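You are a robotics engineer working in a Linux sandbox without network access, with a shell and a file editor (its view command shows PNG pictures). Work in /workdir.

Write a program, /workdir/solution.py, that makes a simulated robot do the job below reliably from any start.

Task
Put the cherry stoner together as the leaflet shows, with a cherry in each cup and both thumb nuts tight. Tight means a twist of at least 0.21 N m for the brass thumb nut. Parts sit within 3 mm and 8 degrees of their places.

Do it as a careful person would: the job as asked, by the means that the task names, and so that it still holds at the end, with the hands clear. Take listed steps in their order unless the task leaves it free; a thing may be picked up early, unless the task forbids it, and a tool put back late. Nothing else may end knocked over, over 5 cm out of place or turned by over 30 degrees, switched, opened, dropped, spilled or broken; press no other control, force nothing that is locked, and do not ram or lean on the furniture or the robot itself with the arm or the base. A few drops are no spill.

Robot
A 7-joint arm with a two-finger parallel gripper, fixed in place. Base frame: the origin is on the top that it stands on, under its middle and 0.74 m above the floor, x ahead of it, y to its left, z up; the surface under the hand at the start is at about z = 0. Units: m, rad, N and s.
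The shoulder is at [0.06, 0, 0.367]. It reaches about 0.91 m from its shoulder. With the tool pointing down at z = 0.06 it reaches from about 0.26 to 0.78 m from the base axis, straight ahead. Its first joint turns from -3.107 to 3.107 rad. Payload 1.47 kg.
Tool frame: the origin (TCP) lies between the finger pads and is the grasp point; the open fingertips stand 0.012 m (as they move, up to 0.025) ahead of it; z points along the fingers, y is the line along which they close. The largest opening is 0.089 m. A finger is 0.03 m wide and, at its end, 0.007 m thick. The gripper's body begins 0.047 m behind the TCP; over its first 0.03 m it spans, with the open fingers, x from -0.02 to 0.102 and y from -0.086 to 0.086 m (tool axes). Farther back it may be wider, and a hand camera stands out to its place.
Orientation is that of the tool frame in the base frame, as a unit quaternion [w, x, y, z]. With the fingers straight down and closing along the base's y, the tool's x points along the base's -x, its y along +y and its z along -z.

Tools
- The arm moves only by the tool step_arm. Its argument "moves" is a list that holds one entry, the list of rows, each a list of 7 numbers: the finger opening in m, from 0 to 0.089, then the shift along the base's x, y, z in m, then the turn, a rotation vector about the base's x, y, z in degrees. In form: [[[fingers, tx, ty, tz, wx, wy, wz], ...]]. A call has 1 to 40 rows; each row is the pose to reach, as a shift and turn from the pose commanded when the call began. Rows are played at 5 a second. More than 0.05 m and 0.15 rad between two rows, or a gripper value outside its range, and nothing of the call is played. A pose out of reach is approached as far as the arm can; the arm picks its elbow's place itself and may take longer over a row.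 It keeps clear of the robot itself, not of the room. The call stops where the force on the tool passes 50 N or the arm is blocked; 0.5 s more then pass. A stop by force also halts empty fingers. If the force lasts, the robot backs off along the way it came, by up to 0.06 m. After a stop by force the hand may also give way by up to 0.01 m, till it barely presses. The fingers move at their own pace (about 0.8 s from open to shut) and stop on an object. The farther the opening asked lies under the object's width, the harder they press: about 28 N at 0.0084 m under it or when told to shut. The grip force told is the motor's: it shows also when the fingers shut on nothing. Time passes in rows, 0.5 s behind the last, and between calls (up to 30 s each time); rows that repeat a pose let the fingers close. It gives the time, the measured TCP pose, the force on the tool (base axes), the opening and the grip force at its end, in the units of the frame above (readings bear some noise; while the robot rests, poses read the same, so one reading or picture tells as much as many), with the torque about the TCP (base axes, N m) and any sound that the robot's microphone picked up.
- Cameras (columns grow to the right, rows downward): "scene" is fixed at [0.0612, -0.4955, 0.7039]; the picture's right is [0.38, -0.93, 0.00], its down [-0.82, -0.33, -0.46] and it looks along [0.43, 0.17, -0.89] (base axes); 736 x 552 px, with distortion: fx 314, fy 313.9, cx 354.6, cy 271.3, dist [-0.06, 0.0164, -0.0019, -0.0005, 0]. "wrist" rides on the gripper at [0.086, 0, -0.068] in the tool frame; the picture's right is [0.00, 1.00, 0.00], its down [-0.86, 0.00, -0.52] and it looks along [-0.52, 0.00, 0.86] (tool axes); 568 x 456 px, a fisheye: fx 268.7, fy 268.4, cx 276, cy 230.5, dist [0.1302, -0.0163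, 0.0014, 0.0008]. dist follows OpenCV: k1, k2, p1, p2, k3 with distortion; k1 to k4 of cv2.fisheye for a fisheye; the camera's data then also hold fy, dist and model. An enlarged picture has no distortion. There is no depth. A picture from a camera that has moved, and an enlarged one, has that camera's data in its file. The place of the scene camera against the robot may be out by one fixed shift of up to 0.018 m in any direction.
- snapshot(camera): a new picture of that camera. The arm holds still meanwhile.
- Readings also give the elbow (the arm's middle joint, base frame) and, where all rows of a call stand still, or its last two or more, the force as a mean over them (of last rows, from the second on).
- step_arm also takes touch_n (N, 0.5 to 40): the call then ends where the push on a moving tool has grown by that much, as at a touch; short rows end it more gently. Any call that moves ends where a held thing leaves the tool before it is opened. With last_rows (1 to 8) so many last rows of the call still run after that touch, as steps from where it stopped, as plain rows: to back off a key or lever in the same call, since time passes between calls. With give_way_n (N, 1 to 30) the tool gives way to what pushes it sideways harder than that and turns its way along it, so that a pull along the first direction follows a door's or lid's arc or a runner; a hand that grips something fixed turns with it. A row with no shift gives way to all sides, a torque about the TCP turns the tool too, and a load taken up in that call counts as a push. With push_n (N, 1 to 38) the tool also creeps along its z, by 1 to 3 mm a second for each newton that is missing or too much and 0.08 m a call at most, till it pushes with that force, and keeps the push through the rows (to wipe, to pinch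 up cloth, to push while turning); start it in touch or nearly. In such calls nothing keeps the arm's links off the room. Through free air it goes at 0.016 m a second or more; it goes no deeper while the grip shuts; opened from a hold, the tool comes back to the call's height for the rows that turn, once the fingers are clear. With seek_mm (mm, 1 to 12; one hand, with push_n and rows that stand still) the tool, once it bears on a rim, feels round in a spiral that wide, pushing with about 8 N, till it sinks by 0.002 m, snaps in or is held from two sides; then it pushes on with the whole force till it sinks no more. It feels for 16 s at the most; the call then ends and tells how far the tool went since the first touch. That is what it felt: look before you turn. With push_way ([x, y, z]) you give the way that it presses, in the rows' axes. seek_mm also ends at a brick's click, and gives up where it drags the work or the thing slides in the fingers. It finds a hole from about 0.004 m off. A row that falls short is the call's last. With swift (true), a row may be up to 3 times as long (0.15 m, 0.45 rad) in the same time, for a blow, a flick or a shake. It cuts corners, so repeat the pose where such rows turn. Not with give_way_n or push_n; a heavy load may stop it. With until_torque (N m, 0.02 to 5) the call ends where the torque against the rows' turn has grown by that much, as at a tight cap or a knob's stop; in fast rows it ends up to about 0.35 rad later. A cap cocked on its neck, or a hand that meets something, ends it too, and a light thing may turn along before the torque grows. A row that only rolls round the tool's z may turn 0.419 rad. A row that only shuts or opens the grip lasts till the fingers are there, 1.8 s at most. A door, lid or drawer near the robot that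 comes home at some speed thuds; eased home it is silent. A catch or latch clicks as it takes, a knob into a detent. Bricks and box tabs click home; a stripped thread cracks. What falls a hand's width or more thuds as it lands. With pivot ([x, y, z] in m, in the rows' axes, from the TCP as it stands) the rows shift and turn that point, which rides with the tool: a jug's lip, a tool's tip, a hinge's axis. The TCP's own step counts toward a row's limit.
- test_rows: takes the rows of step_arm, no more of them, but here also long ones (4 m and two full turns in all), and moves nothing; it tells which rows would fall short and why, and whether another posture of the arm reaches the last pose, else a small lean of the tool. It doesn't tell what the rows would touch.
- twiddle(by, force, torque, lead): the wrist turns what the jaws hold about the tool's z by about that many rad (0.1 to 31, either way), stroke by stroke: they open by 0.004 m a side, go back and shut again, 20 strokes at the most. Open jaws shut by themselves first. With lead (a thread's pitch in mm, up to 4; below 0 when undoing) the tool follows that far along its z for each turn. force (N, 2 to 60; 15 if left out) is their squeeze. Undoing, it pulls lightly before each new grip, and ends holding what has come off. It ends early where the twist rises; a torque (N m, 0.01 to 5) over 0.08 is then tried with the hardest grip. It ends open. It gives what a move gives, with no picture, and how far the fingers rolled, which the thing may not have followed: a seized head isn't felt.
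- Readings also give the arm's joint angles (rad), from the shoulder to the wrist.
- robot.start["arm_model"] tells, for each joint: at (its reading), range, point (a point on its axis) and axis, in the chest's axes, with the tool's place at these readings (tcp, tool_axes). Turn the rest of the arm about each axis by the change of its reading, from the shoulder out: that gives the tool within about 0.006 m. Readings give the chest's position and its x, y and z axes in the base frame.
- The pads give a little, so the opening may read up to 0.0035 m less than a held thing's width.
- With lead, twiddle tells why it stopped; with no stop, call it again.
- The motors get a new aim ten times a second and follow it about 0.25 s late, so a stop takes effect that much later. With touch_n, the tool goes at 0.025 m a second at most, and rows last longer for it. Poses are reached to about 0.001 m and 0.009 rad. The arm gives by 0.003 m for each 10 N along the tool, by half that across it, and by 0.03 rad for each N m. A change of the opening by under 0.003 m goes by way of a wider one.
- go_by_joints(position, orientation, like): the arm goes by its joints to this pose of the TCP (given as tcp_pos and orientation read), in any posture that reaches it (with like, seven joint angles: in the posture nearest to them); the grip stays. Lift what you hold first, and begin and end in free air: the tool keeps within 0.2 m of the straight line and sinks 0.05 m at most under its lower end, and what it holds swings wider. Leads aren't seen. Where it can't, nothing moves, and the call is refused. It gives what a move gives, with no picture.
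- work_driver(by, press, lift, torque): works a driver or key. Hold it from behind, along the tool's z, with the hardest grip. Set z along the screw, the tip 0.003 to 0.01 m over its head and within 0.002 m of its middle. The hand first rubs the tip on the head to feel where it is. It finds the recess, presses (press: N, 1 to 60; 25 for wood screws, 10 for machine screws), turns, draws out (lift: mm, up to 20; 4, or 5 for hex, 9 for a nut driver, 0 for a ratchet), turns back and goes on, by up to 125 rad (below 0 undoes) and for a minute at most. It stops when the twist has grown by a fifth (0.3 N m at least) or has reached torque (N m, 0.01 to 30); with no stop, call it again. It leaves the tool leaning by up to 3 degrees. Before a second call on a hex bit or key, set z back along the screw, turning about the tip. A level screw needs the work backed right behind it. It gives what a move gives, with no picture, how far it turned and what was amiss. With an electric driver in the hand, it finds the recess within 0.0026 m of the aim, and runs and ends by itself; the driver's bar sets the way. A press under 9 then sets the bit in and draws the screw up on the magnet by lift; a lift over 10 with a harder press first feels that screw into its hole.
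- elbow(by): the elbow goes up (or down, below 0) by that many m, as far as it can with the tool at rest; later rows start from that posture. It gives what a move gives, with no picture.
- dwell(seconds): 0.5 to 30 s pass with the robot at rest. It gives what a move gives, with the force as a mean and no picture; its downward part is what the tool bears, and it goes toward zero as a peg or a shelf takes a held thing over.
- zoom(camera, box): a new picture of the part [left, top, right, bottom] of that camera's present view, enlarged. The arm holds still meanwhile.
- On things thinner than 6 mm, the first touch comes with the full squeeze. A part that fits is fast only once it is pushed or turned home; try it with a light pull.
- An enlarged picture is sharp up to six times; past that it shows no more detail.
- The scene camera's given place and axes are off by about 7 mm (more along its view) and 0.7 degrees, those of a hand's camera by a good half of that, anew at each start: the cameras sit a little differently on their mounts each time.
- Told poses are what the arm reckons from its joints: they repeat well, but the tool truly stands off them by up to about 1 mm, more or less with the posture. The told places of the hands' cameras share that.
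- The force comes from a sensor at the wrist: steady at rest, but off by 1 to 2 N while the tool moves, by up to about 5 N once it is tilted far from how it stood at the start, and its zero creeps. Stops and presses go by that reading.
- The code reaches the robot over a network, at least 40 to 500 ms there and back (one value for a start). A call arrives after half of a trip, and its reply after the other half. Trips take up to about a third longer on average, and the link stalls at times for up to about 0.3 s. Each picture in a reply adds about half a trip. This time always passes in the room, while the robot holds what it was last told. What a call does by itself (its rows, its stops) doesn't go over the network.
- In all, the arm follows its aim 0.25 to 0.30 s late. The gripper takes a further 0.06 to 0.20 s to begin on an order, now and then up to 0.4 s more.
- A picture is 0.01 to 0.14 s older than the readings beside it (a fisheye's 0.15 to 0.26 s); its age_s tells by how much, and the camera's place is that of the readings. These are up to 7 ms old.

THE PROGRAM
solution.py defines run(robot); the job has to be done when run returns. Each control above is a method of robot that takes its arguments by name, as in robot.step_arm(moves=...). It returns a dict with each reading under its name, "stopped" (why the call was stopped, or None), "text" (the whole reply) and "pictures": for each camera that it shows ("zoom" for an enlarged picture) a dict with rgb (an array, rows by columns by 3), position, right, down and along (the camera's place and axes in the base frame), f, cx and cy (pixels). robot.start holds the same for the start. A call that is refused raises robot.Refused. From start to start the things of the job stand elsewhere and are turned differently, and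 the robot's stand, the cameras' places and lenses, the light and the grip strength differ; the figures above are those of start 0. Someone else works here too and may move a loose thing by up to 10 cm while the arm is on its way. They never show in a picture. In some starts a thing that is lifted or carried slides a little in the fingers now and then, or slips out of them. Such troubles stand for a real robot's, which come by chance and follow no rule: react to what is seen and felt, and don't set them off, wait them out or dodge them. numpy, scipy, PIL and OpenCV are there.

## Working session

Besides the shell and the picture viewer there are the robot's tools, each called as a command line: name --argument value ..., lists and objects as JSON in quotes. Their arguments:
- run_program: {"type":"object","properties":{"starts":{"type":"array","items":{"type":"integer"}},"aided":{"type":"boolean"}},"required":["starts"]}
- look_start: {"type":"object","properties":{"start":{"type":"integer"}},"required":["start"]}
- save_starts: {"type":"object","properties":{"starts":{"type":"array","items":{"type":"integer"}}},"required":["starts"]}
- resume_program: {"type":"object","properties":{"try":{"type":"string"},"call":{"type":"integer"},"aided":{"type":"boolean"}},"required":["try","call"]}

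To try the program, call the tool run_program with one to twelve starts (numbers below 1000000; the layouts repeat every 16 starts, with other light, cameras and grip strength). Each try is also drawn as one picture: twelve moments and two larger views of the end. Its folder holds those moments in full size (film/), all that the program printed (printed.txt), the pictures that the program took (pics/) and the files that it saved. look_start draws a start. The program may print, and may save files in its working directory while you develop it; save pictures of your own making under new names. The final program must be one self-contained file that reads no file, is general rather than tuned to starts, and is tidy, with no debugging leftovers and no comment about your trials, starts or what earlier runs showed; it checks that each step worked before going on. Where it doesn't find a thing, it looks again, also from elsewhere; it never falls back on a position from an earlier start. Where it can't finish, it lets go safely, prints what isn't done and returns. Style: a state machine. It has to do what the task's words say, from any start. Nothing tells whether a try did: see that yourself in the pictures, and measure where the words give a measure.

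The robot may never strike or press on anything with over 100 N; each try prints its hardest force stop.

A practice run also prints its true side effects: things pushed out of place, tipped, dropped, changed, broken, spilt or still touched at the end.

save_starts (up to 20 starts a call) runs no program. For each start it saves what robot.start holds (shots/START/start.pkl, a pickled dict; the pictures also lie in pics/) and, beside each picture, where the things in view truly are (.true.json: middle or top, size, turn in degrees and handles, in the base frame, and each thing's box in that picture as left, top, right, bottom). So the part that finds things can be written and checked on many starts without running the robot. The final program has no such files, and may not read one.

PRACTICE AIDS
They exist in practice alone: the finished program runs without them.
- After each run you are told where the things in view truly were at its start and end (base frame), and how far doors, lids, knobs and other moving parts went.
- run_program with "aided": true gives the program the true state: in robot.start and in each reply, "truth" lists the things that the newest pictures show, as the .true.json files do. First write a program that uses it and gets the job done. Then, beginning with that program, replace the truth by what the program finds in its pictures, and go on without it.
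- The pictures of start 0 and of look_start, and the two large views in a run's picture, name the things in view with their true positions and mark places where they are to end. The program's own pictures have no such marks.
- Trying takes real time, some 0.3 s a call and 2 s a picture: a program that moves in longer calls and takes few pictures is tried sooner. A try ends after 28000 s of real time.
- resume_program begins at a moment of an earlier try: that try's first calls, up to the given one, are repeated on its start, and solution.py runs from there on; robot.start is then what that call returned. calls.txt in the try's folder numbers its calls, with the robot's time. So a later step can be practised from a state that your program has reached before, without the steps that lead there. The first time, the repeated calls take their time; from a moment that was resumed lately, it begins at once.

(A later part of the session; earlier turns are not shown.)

```bash
cd /workdir && cat src/a_geom.py src/b_view.py
```

```text
"""Assembles the six-cherry stoner as its leaflet shows.

The hand camera finds every part by colour and then by fitting the part's edges. Grips and paths are chosen
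with a box model of the hand. A state machine takes the parts through the leaflet's steps and checks each one.
Lengths are in metres unless a name or a table says millimetres; poses are 4 x 4 matrices in the base frame.
"""
import contextlib
import functools
import itertools

import cv2
import numpy as np
from scipy import ndimage
from scipy.spatial import cKDTree
from scipy.spatial.transform import Rotation
import pickle, time, os, sys  #D

MM = 0.001
UP = np.array([0.0, 0.0, 1.0])
SHOULDER = np.array([0.06, 0.0, 0.367])


# ---------------------------------------------------------------- poses

def pose(position=(0, 0, 0), turn=(0, 0, 0)):
    """A pose from a position and a rotation vector or matrix."""
    turn = np.asarray(turn, float)
    out = np.eye(4)
    out[:3, :3] = (Rotation.from_matrix(turn) if turn.ndim == 2 else Rotation.from_rotvec(turn)).as_matrix()
    out[:3, 3] = position
    return out


def flat(x, y, z=0.0, yaw=0.0):
    return pose((x, y, z), (0, 0, yaw))


def raised(frame, height):
    return flat(0, 0, height) @ frame


def inverse(frame):
    out = np.eye(4)
    out[:3, :3] = frame[:3, :3].T
    out[:3, 3] = -frame[:3, 3] @ frame[:3, :3]
    return out


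def apply(frame, points):
    return np.asarray(points, float) @ frame[:3, :3].T + frame[:3, 3]


def turn_of(matrix):
    return Rotation.from_matrix(matrix[:3, :3]).as_rotvec()


def yaw_of(frame):
    return float(np.arctan2(frame[1, 0], frame[0, 0]))


def lean_of(frame):
    return float(np.arccos(np.clip(frame[2, 2], -1, 1)))


def distance(a, b):
    return float(np.linalg.norm(a[:3, 3] - b[:3, 3]))


def unit(v):
    return v / (np.linalg.norm(v, axis=-1, keepdims=True) + 1e-12)


def wrap(angle):
    return (angle + np.pi) % (2 * np.pi) - np.pi


def turn_between(a, b):
    """The smallest rotation vector that takes direction a to direction b."""
    return unit(np.cross(a, b)) * np.arctan2(np.linalg.norm(np.cross(a, b)), a @ b)


# ---------------------------------------------------------------- shapes

class Shape:
    """A rigid thing made of boxes and upright cylinders, with the edges that a camera sees of it. Built in mm."""

    def __init__(self):
        self.boxes, self.cylinders, self.rods, self.balls = [], [], [], []
        self.edges = np.zeros((0, 4, 3))
        self.cloud = np.zeros((0, 3))

    def _edge(self, points, tangent, face_a=UP, face_b=-UP):
        """Edge samples; one counts where just one of its two faces is turned to the camera."""
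        rows = np.broadcast_arrays(np.asarray(points) * MM, tangent, face_a, face_b)
        self.edges = np.concatenate([self.edges, np.stack(rows, 1)])

    def box(self, xs, ys, zs, seen=True, trim=2.0, grain=5.0):
        span = np.sort(np.array([xs, ys, zs], float), 1)
        self.boxes.append(span.T * MM)
        axes = [np.linspace(a, b, int(np.ceil((b - a) / grain)) + 1) for a, b in span]
        grid = np.stack(np.meshgrid(*axes), -1).reshape(-1, 3)
        skin = np.any((grid[:, :2] == span[:2, 0]) | (grid[:, :2] == span[:2, 1]), 1) | (grid[:, 2] == span[2, 1])
        self.cloud = np.vstack([self.cloud, grid[skin] * MM])
        for along, (i, j) in ((0, (1, 2)), (1, (0, 2)), (2, (0, 1))):
            a, b = span[along] + (trim, -trim)
            if not seen or b - a < 6:
                continue
            for side_i, side_j in itertools.product((0, 1), repeat=2):
                points = np.zeros((int(np.clip((b - a) / 6, 3, 24)), 3))
                points[:, along] = np.linspace(a, b, len(points))
                points[:, i], points[:, j] = span[i, side_i], span[j, side_j]
                eye = np.eye(3)
                self._edge(points, eye[along], eye[i] * (2 * side_i - 1), eye[j] * (2 * side_j - 1))
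        return self

    def lip(self, start, end):
        """A straight edge that shows from all sides."""
        self._edge(np.linspace(start, end, 20), unit(np.subtract(end, start)))
        return self

    def circle(self, x, y, z, radius, count=16, rim=0):
        """A level circle; with rim (1 on top, -1 below) it counts only as a cylinder's outline."""
        angle = np.arange(count) * 2 * np.pi / count
        out = np.c_[np.cos(angle), np.sin(angle), 0 * angle]
        faces = (out, rim * UP) if rim else ()
        self._edge((x, y, z) + radius * out, np.cross(UP, out), *faces)
        return self

    def cylinder(self, x, y, radius, z0, z1, seen=True):
        self.cylinders.append(np.array([x, y, radius, z0, z1]) * MM)
        if seen:
            self.rods.append(self.cylinders[-1])
        angle = np.linspace(0, 2 * np.pi, int(max(8, radius * 1.6)), endpoint=False)
        rings = [(radius, z) for z in np.linspace(z0, z1, int(np.ceil((z1 - z0) / 4)) + 1)] + [(radius / 2, z1)]
        points = [np.c_[x + r * np.cos(angle), y + r * np.sin(angle), z + 0 * angle] for r, z in rings]
        self.cloud = np.vstack([self.cloud, np.vstack(points) * MM])
        return self

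    def ball(self, radius):
        self.balls.append(radius * MM)
        k = np.arange(120) + 0.5
        z = 1 - k / 60
        self.cloud = np.c_[np.sqrt(1 - z * z) * np.cos(2.4 * k), np.sqrt(1 - z * z) * np.sin(2.4 * k), z] * radius * MM
        return self

    def outline(self, eye):
        """Points and tangents of the edges that a camera at eye (own frame) sees."""
        points, tangents, face_a, face_b = self.edges.transpose(1, 0, 2)
        keep = np.sum(face_a * (eye - points), 1) * np.sum(face_b * (eye - points), 1) < 0
        points, tangents = [points[keep]], [tangents[keep]]
        for x, y, radius, z0, z1 in self.rods:
            reach = np.hypot(eye[0] - x, eye[1] - y)
            if reach > 2 * radius:
                z = np.linspace(z0, z1, int(np.clip((z1 - z0) / (3 * MM), 4, 14)) + 2)[1:-1]
                for side in (-1, 1):
                    angle = np.arctan2(eye[1] - y, eye[0] - x) + side * np.arccos(radius / reach)
                    points.append(np.c_[0 * z + x + radius * np.cos(angle), 0 * z + y + radius * np.sin(angle), z])
                    tangents.append(np.tile(UP, (len(z), 1)))
        for radius in self.balls:
            a = unit(np.cross(eye, (0.3, 1.0, 0.0)))
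            angle = np.arange(32)[:, None] * np.pi / 16
            out = a * np.cos(angle) + np.cross(unit(eye), a) * np.sin(angle)
            points.append(radius * out)
            tangents.append(np.cross(unit(eye), out))
        points, tangents = np.vstack(points), np.vstack(tangents)
        clear = ~self.hides(eye, points, -0.2 * MM)
        return points[clear], tangents[clear]

    def hides(self, eye, points, margin=0.0):
        """Which points the solids, grown by margin, hide from eye (own frame)."""
        ray = eye - points + 1e-12
        hidden = np.zeros(len(points), bool)
        for low, high in self.boxes:
            a, b = (low - margin - points) / ray, (high + margin - points) / ray
            hidden |= np.maximum(np.minimum(a, b).max(1), 0) < np.minimum(np.maximum(a, b).min(1), 1)
        for x, y, radius, z0, z1 in self.cylinders:
            off = points[:, :2] - (x, y)
            a, b = np.sum(ray[:, :2] ** 2, 1), np.sum(off * ray[:, :2], 1)
            root = np.sqrt(np.maximum(b * b - a * (np.sum(off ** 2, 1) - (radius + margin) ** 2), 0))
            ends = (np.array([[z0 - margin], [z1 + margin]]) - points[:, 2]) / ray[:, 2]
            enter = np.maximum(np.maximum((-b - root) / a, ends.min(0)), 0)
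            hidden |= enter < np.minimum(np.minimum((-b + root) / a, ends.max(0)), 1)
        for radius in self.balls:
            share = np.clip(-np.sum(points * ray, 1) / np.sum(ray * ray, 1), 0, 1)
            hidden |= np.linalg.norm(points + share[:, None] * ray, axis=1) < radius + margin
        return hidden

    def gap_to(self, points, most=0.02):
        """The least distance, up to most, from the solids to any of the points (own frame); below zero inside."""
        points = points[np.all((points > self.bounds[0] - most) & (points < self.bounds[1] + most), 1)]
        if not len(points):
            return most
        offs = [np.linalg.norm(points, axis=1, keepdims=True) - radius for radius in self.balls]
        if self.boxes:
            low, high = np.transpose(self.boxes, (1, 0, 2))
            offs.append(np.abs(points[:, None] - (low + high) / 2) - (high - low) / 2)
        for x, y, radius, z0, z1 in self.cylinders:
            offs.append(np.c_[np.hypot(points[:, 0] - x, points[:, 1] - y) - radius,
                              np.abs(points[:, 2] - (z0 + z1) / 2) - (z1 - z0) / 2])
        gaps = [np.sqrt(np.sum(np.maximum(o, 0) ** 2, -1)) + np.minimum(o.max(-1), 0) for o in offs]
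        return min(most, *(float(gap.min()) for gap in gaps))

    def bounds(self):
        return np.array([self.cloud.min(0), self.cloud.max(0)])


POST_X, POST_TOP = 88.0, 143.0
CUPS = [(x, y) for x in (-38.0, 0.0, 38.0) for y in (-20.0, 20.0)]
SIDES = (-1, 1)


def add_pocket(shape, z0, z1, seen):
    for side in SIDES:
        shape.box((65 * side, 68 * side), (-48, 48), (z0, z1), seen=False)
        for other in SIDES:
            shape.box((30.5 * side, 68 * side), (45 * other, 48 * other), (z0, z1), seen=seen)


def base_shape():
    shape = Shape().box((-104, 104), (-57, 57), (0, 10))
    add_pocket(shape, 10, 17.5, False)
    for side in SIDES:
        shape.box((104 * side, 126.6 * side), (-11.7, 11.7), (0, 3.7))
        shape.cylinder(POST_X * side, 0, 3.95, 10, POST_TOP - 4).circle(POST_X * side, 0, POST_TOP, 3, 32)
        shape.cylinder(POST_X * side, 0, 3, POST_TOP - 4, POST_TOP, seen=False)
    return shape


def plate_shape():
    shape = Shape().box((-100, 100), (-49, 49), (0, 6))
    add_pocket(shape, 6, 12, True)
    for side in SIDES:
        shape.cylinder(POST_X * side, 0, 9, 6, 24, seen=False)
        shape.circle(POST_X * side, 0, 24, 9, 20, 1).circle(POST_X * side, 0, 24, 4.5, 24)
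    for x, y in CUPS:
        shape.cylinder(x, y, 13.5, 6, 12.4, seen=False)
    return shape


def head_shape():
    shape = Shape().box((-100, 100), (-29, 29), (36.5, 43.6)).cylinder(0, 0, 21, 52, 73, seen=False)
    for side in SIDES:
        shape.circle(POST_X * side, 0, 43.6, 4.75, 20)
    for x, y in CUPS:
        shape.cylinder(x, y, 3, 0, 36.5, seen=False)
    return shape


def walled_shape(height, trim):
    shape = Shape()
    for side in SIDES:
        shape.box((-64, 64), (41.4 * side, 44 * side), (0, height), trim=trim)
        shape.box((61.4 * side, 64 * side), (-44, 44), (0, height), trim=trim)
    return shape


def nut_shape():
    shape = Shape().cylinder(0, 0, 14.9, -2.5, 7.5).cylinder(0, 0, 8, -7.5, -2.5, seen=False)
    return shape.circle(0, 0, 7.5, 14.9, 40).circle(0, 0, -2.5, 14.9, 40, -1).circle(0, 0, 7.5, 4.25, 20)


def spring_shape():
    return Shape().cylinder(0, 0, 7.55, -24.7, 24.7).circle(0, 0, 24.3, 7.55, 24, 1).circle(0, 0, -24.3, 7.55, 24, -1)


def dish_shape():
    shape = Shape().box((-80, 80), (-55, 55), (0, 4), seen=False)
    for side in SIDES:
        shape.box((-78, 78), (52.5 * side, 57.8 * side), (4, 12), seen=False).lip((-66, 58 * side, 12), (66, 58 * side, 12))
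        shape.box((77.5 * side, 82.8 * side), (-53, 53), (4, 12), seen=False).lip((83 * side, -41, 12), (83 * side, 41, 12))
    return shape


SHAPES = {
    "base": base_shape(), "plate": plate_shape(), "head": head_shape(), "dish": dish_shape(),
    "tub": walled_shape(36, 8).box((-63, 63), (-43, 43), (0, 2), seen=False), "guard": walled_shape(28, 4),
    "nut": nut_shape(), "spring": spring_shape(), "cherry": Shape().ball(11.4),
    "board": Shape().box((-50, 50), (-50, 50), (0, 12)),
    "stand": Shape().box((-60, 141), (-136, 210), (64, 100), seen=False, grain=8),
}


def tip_ahead(opening):
    """How far the fingertips stand ahead of the TCP."""
    return float(np.interp(opening / MM, (5, 16, 30, 45, 67, 89), (24.7, 25.1, 24.7, 23.1, 19.3, 12))) * MM


@functools.lru_cache(None)
def _hand(opening_mm, camera):
    half, tip = opening_mm / 2, tip_ahead(opening_mm * MM) / MM
    elbow_y, elbow_z = (np.interp(opening_mm, (0, 45, 89), column) for column in ((53, 73, 87), (-45, -54, -72)))
    boxes = [((-31, 31), (-53, 53), (-90, -47)), ((-38, 38), (-53, 53), (-160, -90)),
             ((-45, 45), (-45, 45), (-260, -160)), ((-58, -34), (-17, 17), (-124, -84))]
    if camera:
        boxes += [((74, 112), (-14, 14), (-101, -66)), ((37, 85), (-8, 8), (-130, -88))]
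    for side in SIDES:
        boxes += [((-15.5, 15.5), (side * half, side * (half + 7)), (tip - 42, tip)),
                  ((-8, 8), (side * half, side * (half + 14)), (tip - 42, tip - 9)),
                  ((-15, 15), (side * (half - 1), side * (half + 17)), (tip - 58, tip - 40))]
        ys, zs = np.linspace(half + 17, elbow_y, 4), np.linspace(tip - 42, elbow_z + 6, 4)
        boxes += [((-15, 15), (side * ys[i], side * ys[i + 1]), (elbow_z - 25, zs[i])) for i in range(3)]
    shape = Shape()
    for spans in boxes:
        shape.box(*spans, seen=False, grain=1000)
    shape.cloud = np.array([corner for box in shape.boxes for corner in itertools.product(*box.T)])
    return shape


def hand_shape(opening, camera=True):
    """The hand as boxes in the tool frame; its cloud holds their corners."""
    return _hand(int(round(opening / MM)), camera)


class Thing:
    """A shape of some kind at a pose."""

    def __init__(self, kind, frame, shape=None):
        self.kind, self.frame, self.shape = kind, frame, shape or SHAPES[kind]
        self.setbacks, self.times_set_aside, self.tight = 0, 0, False

    @property
    def position(self):
        return self.frame[:3, 3]

    @property
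    def cloud(self):
        return apply(self.frame, self.shape.cloud)

    def hides(self, eye, points, margin):
        back = inverse(self.frame)
        return self.shape.hides(apply(back, eye), apply(back, points), margin)

    def gap_to(self, points, most=0.02):
        return self.shape.gap_to(apply(inverse(self.frame), points), most)


# ---------------------------------------------------------------- pictures and edge fitting

def picture_axes(picture):
    return np.transpose([picture["right"], picture["down"], picture["along"]])


def sample(image, pixels):
    """The image's values at an array of (column, row) pairs; zero outside."""
    spots = np.asarray(pixels, np.float32).reshape(-1, 2)
    grid = np.concatenate([spots, np.zeros((-len(spots) % 1024, 2), np.float32)]).reshape(-1, 1024, 2)
    values = cv2.remap(image, grid, None, cv2.INTER_LINEAR).reshape(-1, *image.shape[2:])
    return values[:len(spots)].reshape(np.shape(pixels)[:-1] + image.shape[2:])


class Camera:
    """The hand camera: its mount on the tool, its lens, and the error of the mount that calibration finds."""

    PLACE = (0.086, 0.0, -0.068)
    ERROR_SPREAD = np.array([4, 4, 5, 8, 8, 8]) * MM

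    def __init__(self, start):
        self.lens = start["pictures"]["wrist"]
        self.mount = pose(self.PLACE, np.array(start["arm_model"]["tool_axes"]) @ picture_axes(self.lens))
        self.error = np.zeros(6)
        self.table_colour = np.zeros(3)

    def frame(self, tool):
        return tool @ self.mount @ pose(self.error[:3], self.error[3:])

    def fisheye(self, points):
        """Pixels in the full picture of points in the camera's frame."""
        radius = np.hypot(points[:, 0], points[:, 1]) + 1e-12
        angle = np.arctan2(radius, points[:, 2])
        bent = angle * (1 + sum(k * angle ** (2 * i + 2) for i, k in enumerate(self.lens["dist"])))
        return (bent / radius)[:, None] * points[:, :2] * self.lens["f"] + (self.lens["cx"], self.lens["cy"])


class View:
    """One enlarged picture of the hand camera."""

    def __init__(self, picture, camera, tcp, opening):
        self.camera, self.hand = camera, hand_shape(opening, camera=False)
        self.tool = pose(tcp, picture_axes(picture) @ camera.mount[:3, :3].T)
        self.f, self.middle = picture["f"], np.array([picture["cx"], picture["cy"]])
        self.rgb = picture["rgb"]  #D
        self.image = np.log(cv2.GaussianBlur(np.float32(picture["rgb"]), (0, 0), 0.9) + 8)
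        self.size = np.array(self.image.shape[1::-1])
        self.tints, self._fields = None, {}
        self.refresh()

    def refresh(self):
        """Takes over the camera's newest calibration."""
        self.frame = self.camera.frame(self.tool)
        self.eye = self.frame[:3, 3]

    def project(self, points):
        local = (points - self.eye) @ self.frame[:3, :3]
        return local[..., :2] / np.maximum(local[..., 2:], 1e-4) * self.f + self.middle

    def rays(self, pixels):
        return np.c_[(pixels - self.middle) / self.f, np.ones(len(pixels))] @ self.frame[:3, :3].T

    def homography(self, plane):
        """Takes (u, v, 1) to pixels, for the plane whose points are plane @ (u, v, 1)."""
        lens = np.array([[self.f, 0, self.middle[0]], [0, self.f, self.middle[1]], [0, 0, 1]])
        return lens @ self.frame[:3, :3].T @ (plane - np.outer(self.eye, (0, 0, 1)))

    def span(self, length, z):
        """About how many pixels a length at height z covers; odd."""
        return int(length * self.f / max(self.eye[2] - z, 0.05) / 2) * 2 + 1

    def weight(self):
        """For each pixel, how steeply it looks down; zero where the hand is in the way."""
        pixels = (np.stack(np.meshgrid(np.arange(71), np.arange(71)), -1).reshape(-1, 2) + 0.5) * self.size / 71
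        rays, back = unit(self.rays(pixels)), inverse(self.tool)
        clear = ~self.hand.hides(apply(back, self.eye), apply(back, self.eye + 0.3 * rays), 3 * MM)
        weight = np.float32(clear * np.maximum(-rays[:, 2], 0) ** 6).reshape(71, 71)
        return cv2.resize(weight, tuple(self.size))

    def shows(self, points, others=(), border=3):
        """Which points lie in the picture and are hidden neither by the hand nor by the other things."""
        pixels, back = self.project(points), inverse(self.tool)
        shown = np.all((pixels > border) & (pixels < self.size - 1 - border), 1)
        shown[shown] = ~self.hand.hides(apply(back, self.eye), apply(back, points[shown]), MM)
        for other in others:
            shown[shown] = ~other.hides(self.eye, points[shown], 0.5 * MM)
        return shown

    def outline(self, thing, others=()):
        """The thing's visible edge samples (own frame), with their unit normals in the picture."""
        points, tangents = thing.shape.outline(apply(inverse(thing.frame), self.eye))
        shown = self.shows(apply(thing.frame, points), others)
        points, tangents = points[shown], tangents[shown]
        along = unit(self.project(apply(thing.frame, points + 1e-4 * tangents)) - self.project(apply(thing.frame, points)))
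        return points, along[:, ::-1] * (-1, 1)

    def edge_field(self, blur):
        """Edge strength, saturated, as the cosine and sine of twice the edge's direction."""
        if blur not in self._fields:
            dx, dy = (cv2.Sobel(self.image, cv2.CV_32F, *order, scale=1 / 8) for order in ((1, 0), (0, 1)))
            field = np.dstack([np.sum(dx * dx - dy * dy, 2), np.sum(2 * dx * dy, 2)])
            field /= np.sum(dx * dx + dy * dy, 2, keepdims=True) + 0.06 ** 2
            self._fields[blur] = cv2.GaussianBlur(field, (0, 0), blur)
        return self._fields[blur]

    def nearest_edges(self, pixels, normals, reach):
        """Along each normal, the offset of the likeliest edge within reach pixels, and its weight."""
        steps = np.arange(-reach - 1.5, reach + 1.6, 0.5)
        line = pixels[:, None] + steps[:, None] * normals[:, None]
        sideways = (normals[:, ::-1] * (1, -1))[:, None]
        profile = sum(sample(self.image, line + k * sideways) for k in (-1.5, 0, 1.5)) / 3
        slope = np.linalg.norm(profile[:, 2:] - profile[:, :-2], axis=2)
        before, peak, after, steps = slope[:, :-2], slope[:, 1:-1], slope[:, 2:], steps[2:-2]
        inside = np.all((line > 0) & (line < self.size - 1), 2)
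        usable = (peak >= after) & (peak > before) & inside[:, :-4] & inside[:, 4:]
        merit = np.sqrt(peak) * usable * np.exp(-(steps / reach) ** 2)
        best = np.arange(len(pixels)), merit.argmax(1)
        bend = np.minimum(before[best] - 2 * peak[best] + after[best], -1e-6)
        offset = steps[best[1]] + np.clip(0.25 * (before[best] - after[best]) / bend, -0.25, 0.25)
        return offset, np.clip((peak[best] - 0.015) / 0.06, 0, 1) * usable[best]


def nudged(frame, change, axes=np.eye(3)):
    """The frame shifted and turned about its own origin by six numbers that are given in axes."""
    return pose(frame[:3, 3] + axes @ change[:3], Rotation.from_rotvec(axes @ change[3:]).as_matrix() @ frame[:3, :3])


def search_edges(thing, views, spread, others=(), axes=np.eye(3), rounds=5, count=240):
    """Moves the thing to where its outline meets most edges, by a random search that narrows round by round."""
    random, spread = np.random.default_rng(0), np.array(spread, float)
    size = np.linalg.norm(thing.shape.bounds[1] - thing.shape.bounds[0]) / 2
    for _ in range(rounds):
        changes = random.normal(size=(count, 6)) * spread
        changes[0] = 0
        turns = Rotation.from_rotvec(changes[:, 3:] @ axes.T).as_matrix() @ thing.frame[:3, :3]
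        merit = np.zeros(count)
        for view in views:
            points, normals = view.outline(thing, others)
            if len(points):
                moved = points @ turns.transpose(0, 2, 1) + (thing.position + changes[:, :3] @ axes.T)[:, None]
                scatter = max(spread[:3].max(), spread[3:].max() * size / 2)
                blur = int(np.clip(0.3 * scatter * view.f / np.linalg.norm(view.eye - thing.position), 1, 12))
                doubled = np.c_[normals[:, 0] ** 2 - normals[:, 1] ** 2, 2 * normals[:, 0] * normals[:, 1]]
                merit += np.sum(sample(view.edge_field(blur), view.project(moved)) * doubled, (1, 2))
        thing.frame = nudged(thing.frame, changes[merit.argmax()], axes)
        spread *= 0.6


def fit_edges(thing, views, spread, others=(), axes=np.eye(3), reaches=(5, 3, 2, 2), calibrate=False):
    """Refines the thing's pose, and if asked the camera's errors, on its edges; returns the share that fits."""
    camera, moved, share = views[0].camera, np.zeros(6), 0.0
    stiffness = 1 / np.maximum(np.r_[spread, camera.ERROR_SPREAD], 1e-6) ** 2
    free = 12 if calibrate else 6
    for reach in reaches:
        rows, offsets, weights = [], [], []
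        for view in views:
            points, normals = view.outline(thing, others)
            if not len(points):
                continue
            points = apply(thing.frame, points)
            pixels, turn = view.project(points), view.frame[:3, :3]
            offset, weight = view.nearest_edges(pixels, normals, reach)
            depth = (points - view.eye) @ turn[:, 2]
            pull = np.c_[normals * view.f, -np.sum(normals * (pixels - view.middle), 1)] / depth[:, None] @ turn.T
            rows.append(np.c_[pull @ axes, np.cross(points - thing.position, pull) @ axes, -pull @ turn,
                              -np.cross(points - view.eye, pull) @ turn])
            offsets.append(offset)
            weights.append(weight)
        if sum(map(len, rows)) < 8:
            return 0.0
        rows, offsets, weights = np.vstack(rows)[:, :free], np.concatenate(offsets), np.concatenate(weights)
        held, step = np.r_[moved, camera.error][:free], np.zeros(free)
        for width in (reach, reach / 2, reach / 3, reach / 3):
            trust = 0.3 * weights / (1 + ((offsets - rows @ step) / width) ** 2) ** 2
            step = np.linalg.solve(rows.T * trust @ rows + np.diag(stiffness[:free]),
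                                   rows.T @ (trust * offsets) - stiffness[:free] * held)
        share = float(np.mean(weights * (np.abs(offsets - rows @ step) < 0.6 * reach)))
        thing.frame, moved = nudged(thing.frame, step[:6], axes), moved + step[:6]
        if calibrate:
            camera.error = camera.error + step[6:]
            for view in views:
                view.refresh()
    return share


class Tracing:
    """The edges of a held thing just as one picture shows them; it stands in for the shape in later pictures."""

    def __init__(self, thing, view):
        points, normals = view.outline(thing)
        points, back = apply(thing.frame, points), inverse(thing.frame)
        pixels, ranges = view.project(points), np.linalg.norm(points - view.eye, axis=1, keepdims=True)
        offsets, weights = view.nearest_edges(pixels, normals, 4)
        points = view.eye + unit(view.rays(pixels + offsets[:, None] * normals)) * ranges
        tangents = (normals[:, ::-1] * (1, -1)) @ (back @ view.frame)[:3, :2].T
        self.edges, self.bounds = (apply(back, points)[weights > 0.6], tangents[weights > 0.6]), thing.shape.bounds

    def outline(self, _eye):
        return self.edges
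```

```bash
cd /workdir && cat src/c_find.py src/d_arm.py
```

```text
# ---------------------------------------------------------------- finding things

def ramp(values, low, high):
    return np.clip((values - low) / (high - low), 0, 1).astype(np.float32)


def tints(view):
    """Maps of how red, brass-coloured and pale the picture is against the table, and of its brightness."""
    if view.tints is None:
        r, g, b = np.moveaxis(view.image - np.float32(view.camera.table_colour), 2, 0)
        light = (r + g + b) / 3
        view.tints = {"red": ramp(r - g, 0.3, 0.6) * ramp(g - b, 0.6, 0.3),
                      "brass": ramp(g - b, 0.25, 1.25) * ramp(r - g, 0.6, 0.4) * ramp(light, -1.9, -1.3),
                      "pale": ramp(b - r + 0.2 * light, -0.15, 0.85), "cool": ramp(b - r, -0.1, 0.4),
                      "bright": b.copy()}
    return view.tints


class Chart:
    """A square grid over the table, on which the pictures are laid at a chosen height."""

    def __init__(self, views, middle, half, cell=2 * MM):
        self.views, self.cell, self.count = views, cell, int(2 * half / cell)
        self.middle, self.half, self.corner = middle, half, np.array(middle[:2]) - half

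    def laid(self, view, tint, z):
        """One picture's tint at height z, and its weight."""
        grid = np.array([[self.cell, 0, self.corner[0]], [0, self.cell, self.corner[1]], [0, 0, z]])
        values = cv2.blur(tints(view)[tint], (view.span(self.cell, z),) * 2)
        return cv2.split(cv2.warpPerspective(np.dstack([values, view.weight]), view.homography(grid), (self.count,) * 2,
                                             flags=cv2.INTER_LINEAR | cv2.WARP_INVERSE_MAP))

    def layer(self, tint, z):
        """The tint's mean over the pictures at height z, steep views counting most; NaN where none shows it."""
        total = weights = np.float32(0)
        for values, weight in (self.laid(view, tint, z) for view in self.views):
            total, weights = total + values * weight, weights + weight
        return total / np.where(weights > 0.01, weights, np.nan)

    def peaks(self, merit, z, yaws=None, most=30):
        """The highest peaks of a map of merits, as (merit, pose)."""
        merit, found = np.nan_to_num(merit), []
        while len(found) < most and merit.max() > 0.2:
            row, column = map(int, np.unravel_index(merit.argmax(), merit.shape))
            x, y = self.corner + np.array([column, row]) * self.cell
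            found.append((float(merit[row, column]), flat(x, y, z, 0 if yaws is None else yaws[row, column])))
            cv2.circle(merit, (column, row), int(0.02 / self.cell), 0, -1)
        return found


def oblongs(chart, tint, z, length, width, on, off, full, hollow=False):
    """Oblongs (half sizes in mm) whose strip at offset on outdoes the one at offset off in tint on all four sides."""
    layer, size, cells = chart.layer(tint, z * MM), (chart.count, chart.count), MM / chart.cell
    layer = np.dstack([np.nan_to_num(layer), np.float32(np.isfinite(layer))])
    best, best_yaw = np.zeros(size, np.float32), np.zeros(size)
    for degrees in range(0, 180, 5):
        spin = cv2.getRotationMatrix2D((chart.count / 2, chart.count / 2), degrees, 1)
        turned, sides = cv2.warpAffine(layer, spin, size), []
        for axis, half, run in ((0, width, length), (1, length, width)):
            strip = cv2.blur(turned, (int(1.7 * run * cells) | 1, 3)[::1 - 2 * axis])
            strip = strip[..., 0] / np.where(strip[..., 1] > 0.3, strip[..., 1], np.nan)
            for side in SIDES:
                near, far, within = (np.roll(strip, side * round((half + k) * cells), axis) for k in (on, off, -off))
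                sides.append(np.nan_to_num(np.clip((near - (np.maximum(far, within) if hollow else far)) / full, -1, 1)))
        merit = cv2.warpAffine(0.7 * np.mean(sides, 0) + 0.3 * np.min(sides, 0), spin, size,
                               flags=cv2.INTER_LINEAR | cv2.WARP_INVERSE_MAP)
        best_yaw[merit > best] = np.radians(degrees)
        best = np.maximum(best, merit)
    return chart.peaks(cv2.GaussianBlur(best, (0, 0), 1), 0, best_yaw)


def rounds(chart, tint, z, on, offs, full):
    """A map of how far a ring of radius on (mm) outdoes the rings of radii offs in tint, all the way round."""
    layer, sides = cv2.GaussianBlur(chart.layer(tint, z * MM), (3, 3), 0.6), []
    for angle in np.arange(12) * np.pi / 6:
        way = np.array([np.cos(angle), np.sin(angle)]) * MM / chart.cell
        near, *far = (cv2.warpAffine(layer, np.c_[np.eye(2), radius * way], layer.shape) for radius in (on, *offs))
        sides.append(np.nan_to_num(np.clip((near - np.mean(far, 0)) / full, -1, 1)))
    return cv2.GaussianBlur(0.7 * np.mean(sides, 0) + 0.3 * np.min(sides, 0), (3, 3), 0.7)


def ribs(chart, pitch=4.2 * MM):
    """Bars as long as a spring that are striped across like its coils."""
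    yaws, cells = np.arange(12) * np.pi / 12, MM / chart.cell
    x, y = np.meshgrid(*[np.arange(-8, 9) * chart.cell] * 2)
    window = np.exp(-(x * x + y * y) / (2 * (3.2 * MM) ** 2))
    waves = [window / window.sum() * np.exp(2j * np.pi * (x * np.cos(yaw) + y * np.sin(yaw)) / pitch) for yaw in yaws]
    size = (chart.count // 2,) * 2
    total, weights = np.zeros((len(yaws), *size), np.float32), 0.01
    for values, weight in (chart.laid(view, "bright", 0.012) for view in chart.views):
        weight = cv2.resize(weight, size)
        left, top, width, height = cv2.boundingRect(np.uint8(weight > 0.05))
        if min(width, height) > 8:
            values, part = values[2 * top:2 * (top + height), 2 * left:2 * (left + width)], np.s_[top:top + height, left:left + width]
            power = np.array([cv2.magnitude(*(cv2.filter2D(values, -1, k) for k in (wave.real, wave.imag)))[::2, ::2]
                              for wave in waves])
            total[:, part[0], part[1]] += weight[part] * ramp(power - np.roll(power, 6, 0), 0, 0.02)
            weights = weights + weight
    merits = []
    for yaw, layer in zip(yaws, total / weights):
        way = np.array([np.cos(yaw), np.sin(yaw)]) * cells / 2
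        along, beside = ([cv2.warpAffine(layer, np.c_[np.eye(2), k * way + j * way[::-1] * (-1, 1)], size)
                          for k in (-20, -10, 0, 10, 20) for j in offs] for offs in ((0,), (-17, 17)))
        beyond = sum(cv2.warpAffine(layer, np.c_[np.eye(2), k * way], size) for k in (-34, 34))
        merits.append(0.7 * np.mean(along, 0) + 0.3 * np.min(along, 0) - np.mean(beside, 0) - 0.25 * beyond)
    return Chart([], chart.middle, chart.half, 2 * chart.cell).peaks(np.max(merits, 0), 0, yaws[np.argmax(merits, 0)])


# tint, height, half length and width, offsets of the strips on and off the thing (mm), full contrast, hollow
OUTLINES = {"base": ("red", 10, 104, 57, -6, 8, 0.8), "head": ("red", 42, 100, 29, -6, 8, 0.8),
            "plate": ("pale", 6, 100, 49, -6, 8, 0.2), "tub": ("pale", 20, 64, 44, -4, 16, 0.18),
            "dish": ("pale", 9, 82, 57, -7, 8, 0.25), "guard": ("cool", 14, 63, 43, 0, 14, 0.25, True),
            "board": ("brass", 12, 50, 50, -6, 8, 0.2)}
LYING = pose((0, 0, 7.5 * MM), (0, np.pi / 2, 0))


def candidates(chart, kind):
    """Rough poses at which a thing of the kind may lie, as (merit, pose), the likeliest first."""
    if kind in OUTLINES:
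        return oblongs(chart, *OUTLINES[kind])
    if kind == "cherry":
        found = [peak for z in (14, 63) for peak in chart.peaks(rounds(chart, "red", z, 6, [17], 0.8), z * MM)]
    elif kind == "nut":
        found = [peak for z in (8, 66, 135) for peak in chart.peaks(rounds(chart, "brass", z + 8, 9.5, [20], 0.6), z * MM)]
    else:
        fine = Chart(chart.views, chart.middle, chart.half, MM)
        found = [(merit, frame @ LYING) for merit, frame in ribs(fine)]
        for z in (25, 36):
            found += fine.peaks(rounds(fine, "bright", z + 24, 6.5, [3, 10], 0.35), z * MM)
    return sorted(found, key=lambda entry: -entry[0])


def stereo_points(left, right):
    """Points in the base frame, from two pictures that were taken side by side."""
    if (right.eye - left.eye) @ left.frame[:3, 0] < 0:
        left, right = right, left
    across, baseline = unit(right.eye - left.eye), np.linalg.norm(right.eye - left.eye)
    ahead = unit(left.rays(left.size[None] / 2)[0])
    down = unit(np.cross(ahead, across))
    f, width, height, shifts = 0.85 * left.f, 640, 560, 128
    to_ray = np.c_[across, down, np.cross(across, down)] @ np.array([[1, 0, -width / 2], [0, 1, -height / 2], [0, 0, f]]) / f
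    images, shown = [], []
    for view in (left, right):
        warp = functools.partial(cv2.warpPerspective, M=view.homography(to_ray + np.outer(view.eye, (0, 0, 1))),
                                 dsize=(width, height), flags=cv2.INTER_LINEAR | cv2.WARP_INVERSE_MAP)
        image = warp(np.uint8(np.clip((view.image - view.camera.table_colour) * 90 + 150, 0, 255)))
        images.append(cv2.copyMakeBorder(image, 0, 0, shifts, 0, cv2.BORDER_CONSTANT))
        shown.append(cv2.erode(warp(np.uint8(view.weight > 0)), np.ones((9, 9))) > 0)
    matcher = cv2.StereoSGBM_create(0, shifts, 5, P1=600, P2=3600, disp12MaxDiff=1, preFilterCap=31, uniquenessRatio=12,
                                    speckleWindowSize=120, speckleRange=1, mode=cv2.STEREO_SGBM_MODE_HH)
    disparity = matcher.compute(*images)[:, shifts:] / 16
    rows, columns = np.nonzero(shown[0] & (disparity > 4))
    disparity = disparity[rows, columns]
    good = shown[1][rows, np.maximum(columns - disparity.astype(int), 0)]
    return left.eye + (np.c_[columns, rows, np.ones(len(rows))] @ to_ray.T * (f * baseline / disparity)[:, None])[good]


# ---------------------------------------------------------------- the arm

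THREAD_PITCH_MM = 1.25


class Setback(Exception):
    """A step did not work out."""


def pointing_down(yaw):
    """Tool axes with the fingers straight down and the camera towards yaw."""
    return np.array([[np.cos(yaw), np.sin(yaw), 0], [np.sin(yaw), -np.cos(yaw), 0], [0, 0, -1]])


def tool_at(position, yaw, pitch=0.0):
    """A tool pose; a positive pitch swings the fingers towards the camera's side."""
    return pose(position, pointing_down(yaw)) @ pose(turn=(0, pitch, 0))


def bearing_of(point):
    return float(np.arctan2(point[1] - SHOULDER[1], point[0] - SHOULDER[0]))


def around(radius, bearing, z):
    return np.array([SHOULDER[0] + radius * np.cos(bearing), SHOULDER[1] + radius * np.sin(bearing), z])


def polar(tool):
    """A tool pose as the arm sees it: radius, bearing, height, and the hand's roll and swing at that bearing."""
    bearing = bearing_of(tool[:3, 3])
    axes = flat(0, 0, 0, -bearing)[:3, :3] @ tool[:3, :3]
    swing = turn_between(-UP, axes[:, 2])
    roll = yaw_of(pose(turn=-swing)[:3, :3] @ axes)
    return np.array([np.hypot(*(tool[:3, 3] - SHOULDER)[:2]), bearing, tool[2, 3], roll, *swing[:2]])


def from_polar(values):
    radius, bearing, z, roll, *swing = values
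    axes = flat(0, 0, 0, bearing) @ pose(turn=(*swing, 0))
    return pose(around(radius, bearing, z), axes[:3, :3] @ pointing_down(roll))


def steps_between(a, b, stride, twist):
    return int(max(1, np.ceil(distance(a, b) / stride), np.ceil(np.linalg.norm(turn_of(b @ inverse(a))) / twist)))


def line(a, b, stride=0.04):
    """Poses along the straight line from a (left out) to b."""
    count, turn = steps_between(a, b, stride, 0.13), turn_of(b @ inverse(a))
    return [nudged(a, np.r_[b[:3, 3] - a[:3, 3], turn] * k / count) for k in range(1, count + 1)]


def arc(a, b, stride=0.04):
    """Poses from a (left out) to b that swing round the shoulder and keep the wrist's roll within its range."""
    start, change = polar(a), polar(b) - polar(a)
    length = np.linalg.norm([change[0], change[1] * max(start[0], start[0] + change[0]), change[2]])
    turn = abs(change[1] + change[3]) + np.hypot(*change[4:]) + abs(change[1]) * np.hypot(*start[4:])
    count = int(max(1, np.ceil(length / stride), np.ceil(turn / 0.13)))
    return [from_polar(start + change * k / count) for k in range(1, count + 1)]


def strain(tool):
    """How awkward a tool pose is for the arm; infinite where it is surely out of reach."""
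    axis = tool[:3, 2]
    flange = tool[:3, 3] - 0.247 * axis - SHOULDER
    inward = -unit(flange * (1, 1, 0))
    stretch = np.linalg.norm(flange + 0.076 * unit(np.cross(np.cross(inward, UP), axis)))
    roll = abs(polar(tool)[3])
    if not 0.1 < stretch < 0.65 or roll > 2.85:
        return np.inf
    return 30 * max(stretch - 0.6, 0) + 10 * max(0.16 - stretch, 0) + 0.1 * roll + 1.5 * max(roll - 2.1, 0)


class Arm:
    """The robot's controls in terms of tool poses."""

    def __init__(self, robot):
        self.robot, self.camera, self.opening = robot, Camera(robot.start), 0.089
        self.note(robot.start)

    def note(self, reply):
        w, x, y, z = reply["orientation"]
        self.tool = pose(reply["tcp_pos"], Rotation.from_quat([x, y, z, w]).as_matrix())
        self.gap, self.squeeze, self.joints = reply["finger_gap"], reply["gripper_force"], reply["joint angles"]
        self.stopped, self.reply = reply["stopped"], reply
        return reply

    @property
    def holds(self):
        return self.squeeze > 0.6 and self.gap > 1.2 * MM

    def rows(self, path):
        return [[[float(v) for v in (self.opening, *(goal[:3, 3] - self.tool[:3, 3]),
                                     *np.degrees(turn_of(goal @ inverse(self.tool))))] for goal in path]]

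    def follow(self, path, **options):
        """Plays a path of tool poses; tells whether it was played to its end."""
        path = list(path)
        while path:
            path[:1] = line(self.tool, path[0], 0.048)
            count = 1
            while count < min(len(path), 40) and np.linalg.norm(turn_of(path[count] @ inverse(self.tool))) < 3:
                count += 1
            self.note(self.robot.step_arm(moves=self.rows(path[:count]), **options))
            if self.stopped:
                return False
            path = path[count:]
        return True

    def travel(self, path):
        if not self.follow(path):
            raise Setback(f"a move was stopped: {self.stopped}")

    def steady_at(self, goal):
        """Goes to a pose close by and takes up the slack of the joints."""
        for _ in range(4):
            if distance(self.tool, goal) < 0.45 * MM and np.linalg.norm(turn_of(goal @ inverse(self.tool))) < 0.006:
                return
            self.travel(line(self.tool, goal, 0.015))

    def feel_to(self, goal, force):
        """Goes straight to a pose, gently and slower at the end; tells whether it got there without a touch."""
        path = [self.tool] + line(self.tool, goal, 4 * MM)
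        return self.follow(path[1:-2] + line(path[-3:][0], goal, 2 * MM), touch_n=force)

    def seek(self, force):
        """Presses down and feels round for the way in."""
        self.note(self.robot.step_arm(moves=self.rows([self.tool] * 3), push_n=force, seek_mm=3.5, push_way=[0, 0, -1]))

    def set_fingers(self, opening):
        self.opening = opening
        self.note(self.robot.step_arm(moves=self.rows([self.tool] * 3)))

    def can_follow(self, path):
        """Asks the robot whether it would reach a path."""
        picks = np.unique(np.linspace(0, len(path) - 1, 40).astype(int))
        try:
            return "would fall short" not in self.robot.test_rows(moves=self.rows([path[k] for k in picks]))["text"]
        except self.robot.Refused:
            return False

    def straighten(self):
        """Brings a drifted elbow back over the arm; for an empty hand in free air."""
        if abs(self.joints[2]) > 0.35:
            _, bearing, _, roll, *_ = polar(self.tool)
            x, y, z, w = Rotation.from_matrix(self.tool[:3, :3]).as_quat()
            like = [bearing, self.joints[1], 0, self.joints[3], 0, self.joints[5], -roll]
            try:
                self.note(self.robot.go_by_joints(position=self.tool[:3, 3].tolist(), like=list(map(float, like)),
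                                                  orientation=[float(w), float(x), float(y), float(z)]))
            except self.robot.Refused:
                pass

    def picture(self, box):
        self.note(self.robot.dwell(seconds=0.5))
        reply = self.robot.zoom(camera="wrist", box=[int(v) for v in box])
        view = View(reply["pictures"]["zoom"], self.camera, self.tool[:3, 3], self.gap)
        DEBUG.picture(view, reply, self)  #D
        return view

    def picture_of(self, points, margin, halves=(70, 205)):
        """An enlarged picture of the points and of margin around them; halves bounds its half width in pixels."""
        local = apply(inverse(self.camera.frame(self.tool)), points)
        pixels = np.clip(self.camera.fisheye(local), (40, 0), (520, 340))
        half = np.ptp(pixels, axis=0).max() / 2 + margin * self.camera.lens["f"] / np.linalg.norm(local, axis=1).mean()
        middle, half = (pixels.min(0) + pixels.max(0)) / 2, np.clip(half, *halves)
        return self.picture(np.clip(np.r_[middle - half, middle + half], 0, (568, 456, 568, 456)))

    def close_up(self, points):
        """A picture of what is at or between the fingers."""
        return self.picture_of(points, 0.006, (105, 160))

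    def twiddle(self, by, torque):
        """Turns the nut in the fingers; tells how far they rolled and whether the nut then stood fast."""
        self.note(self.robot.twiddle(by=by, force=20, torque=torque, lead=THREAD_PITCH_MM * float(np.sign(by))))
        return abs(self.reply.get("fingers rolled") or 0), "torque" in (self.stopped or "")
```

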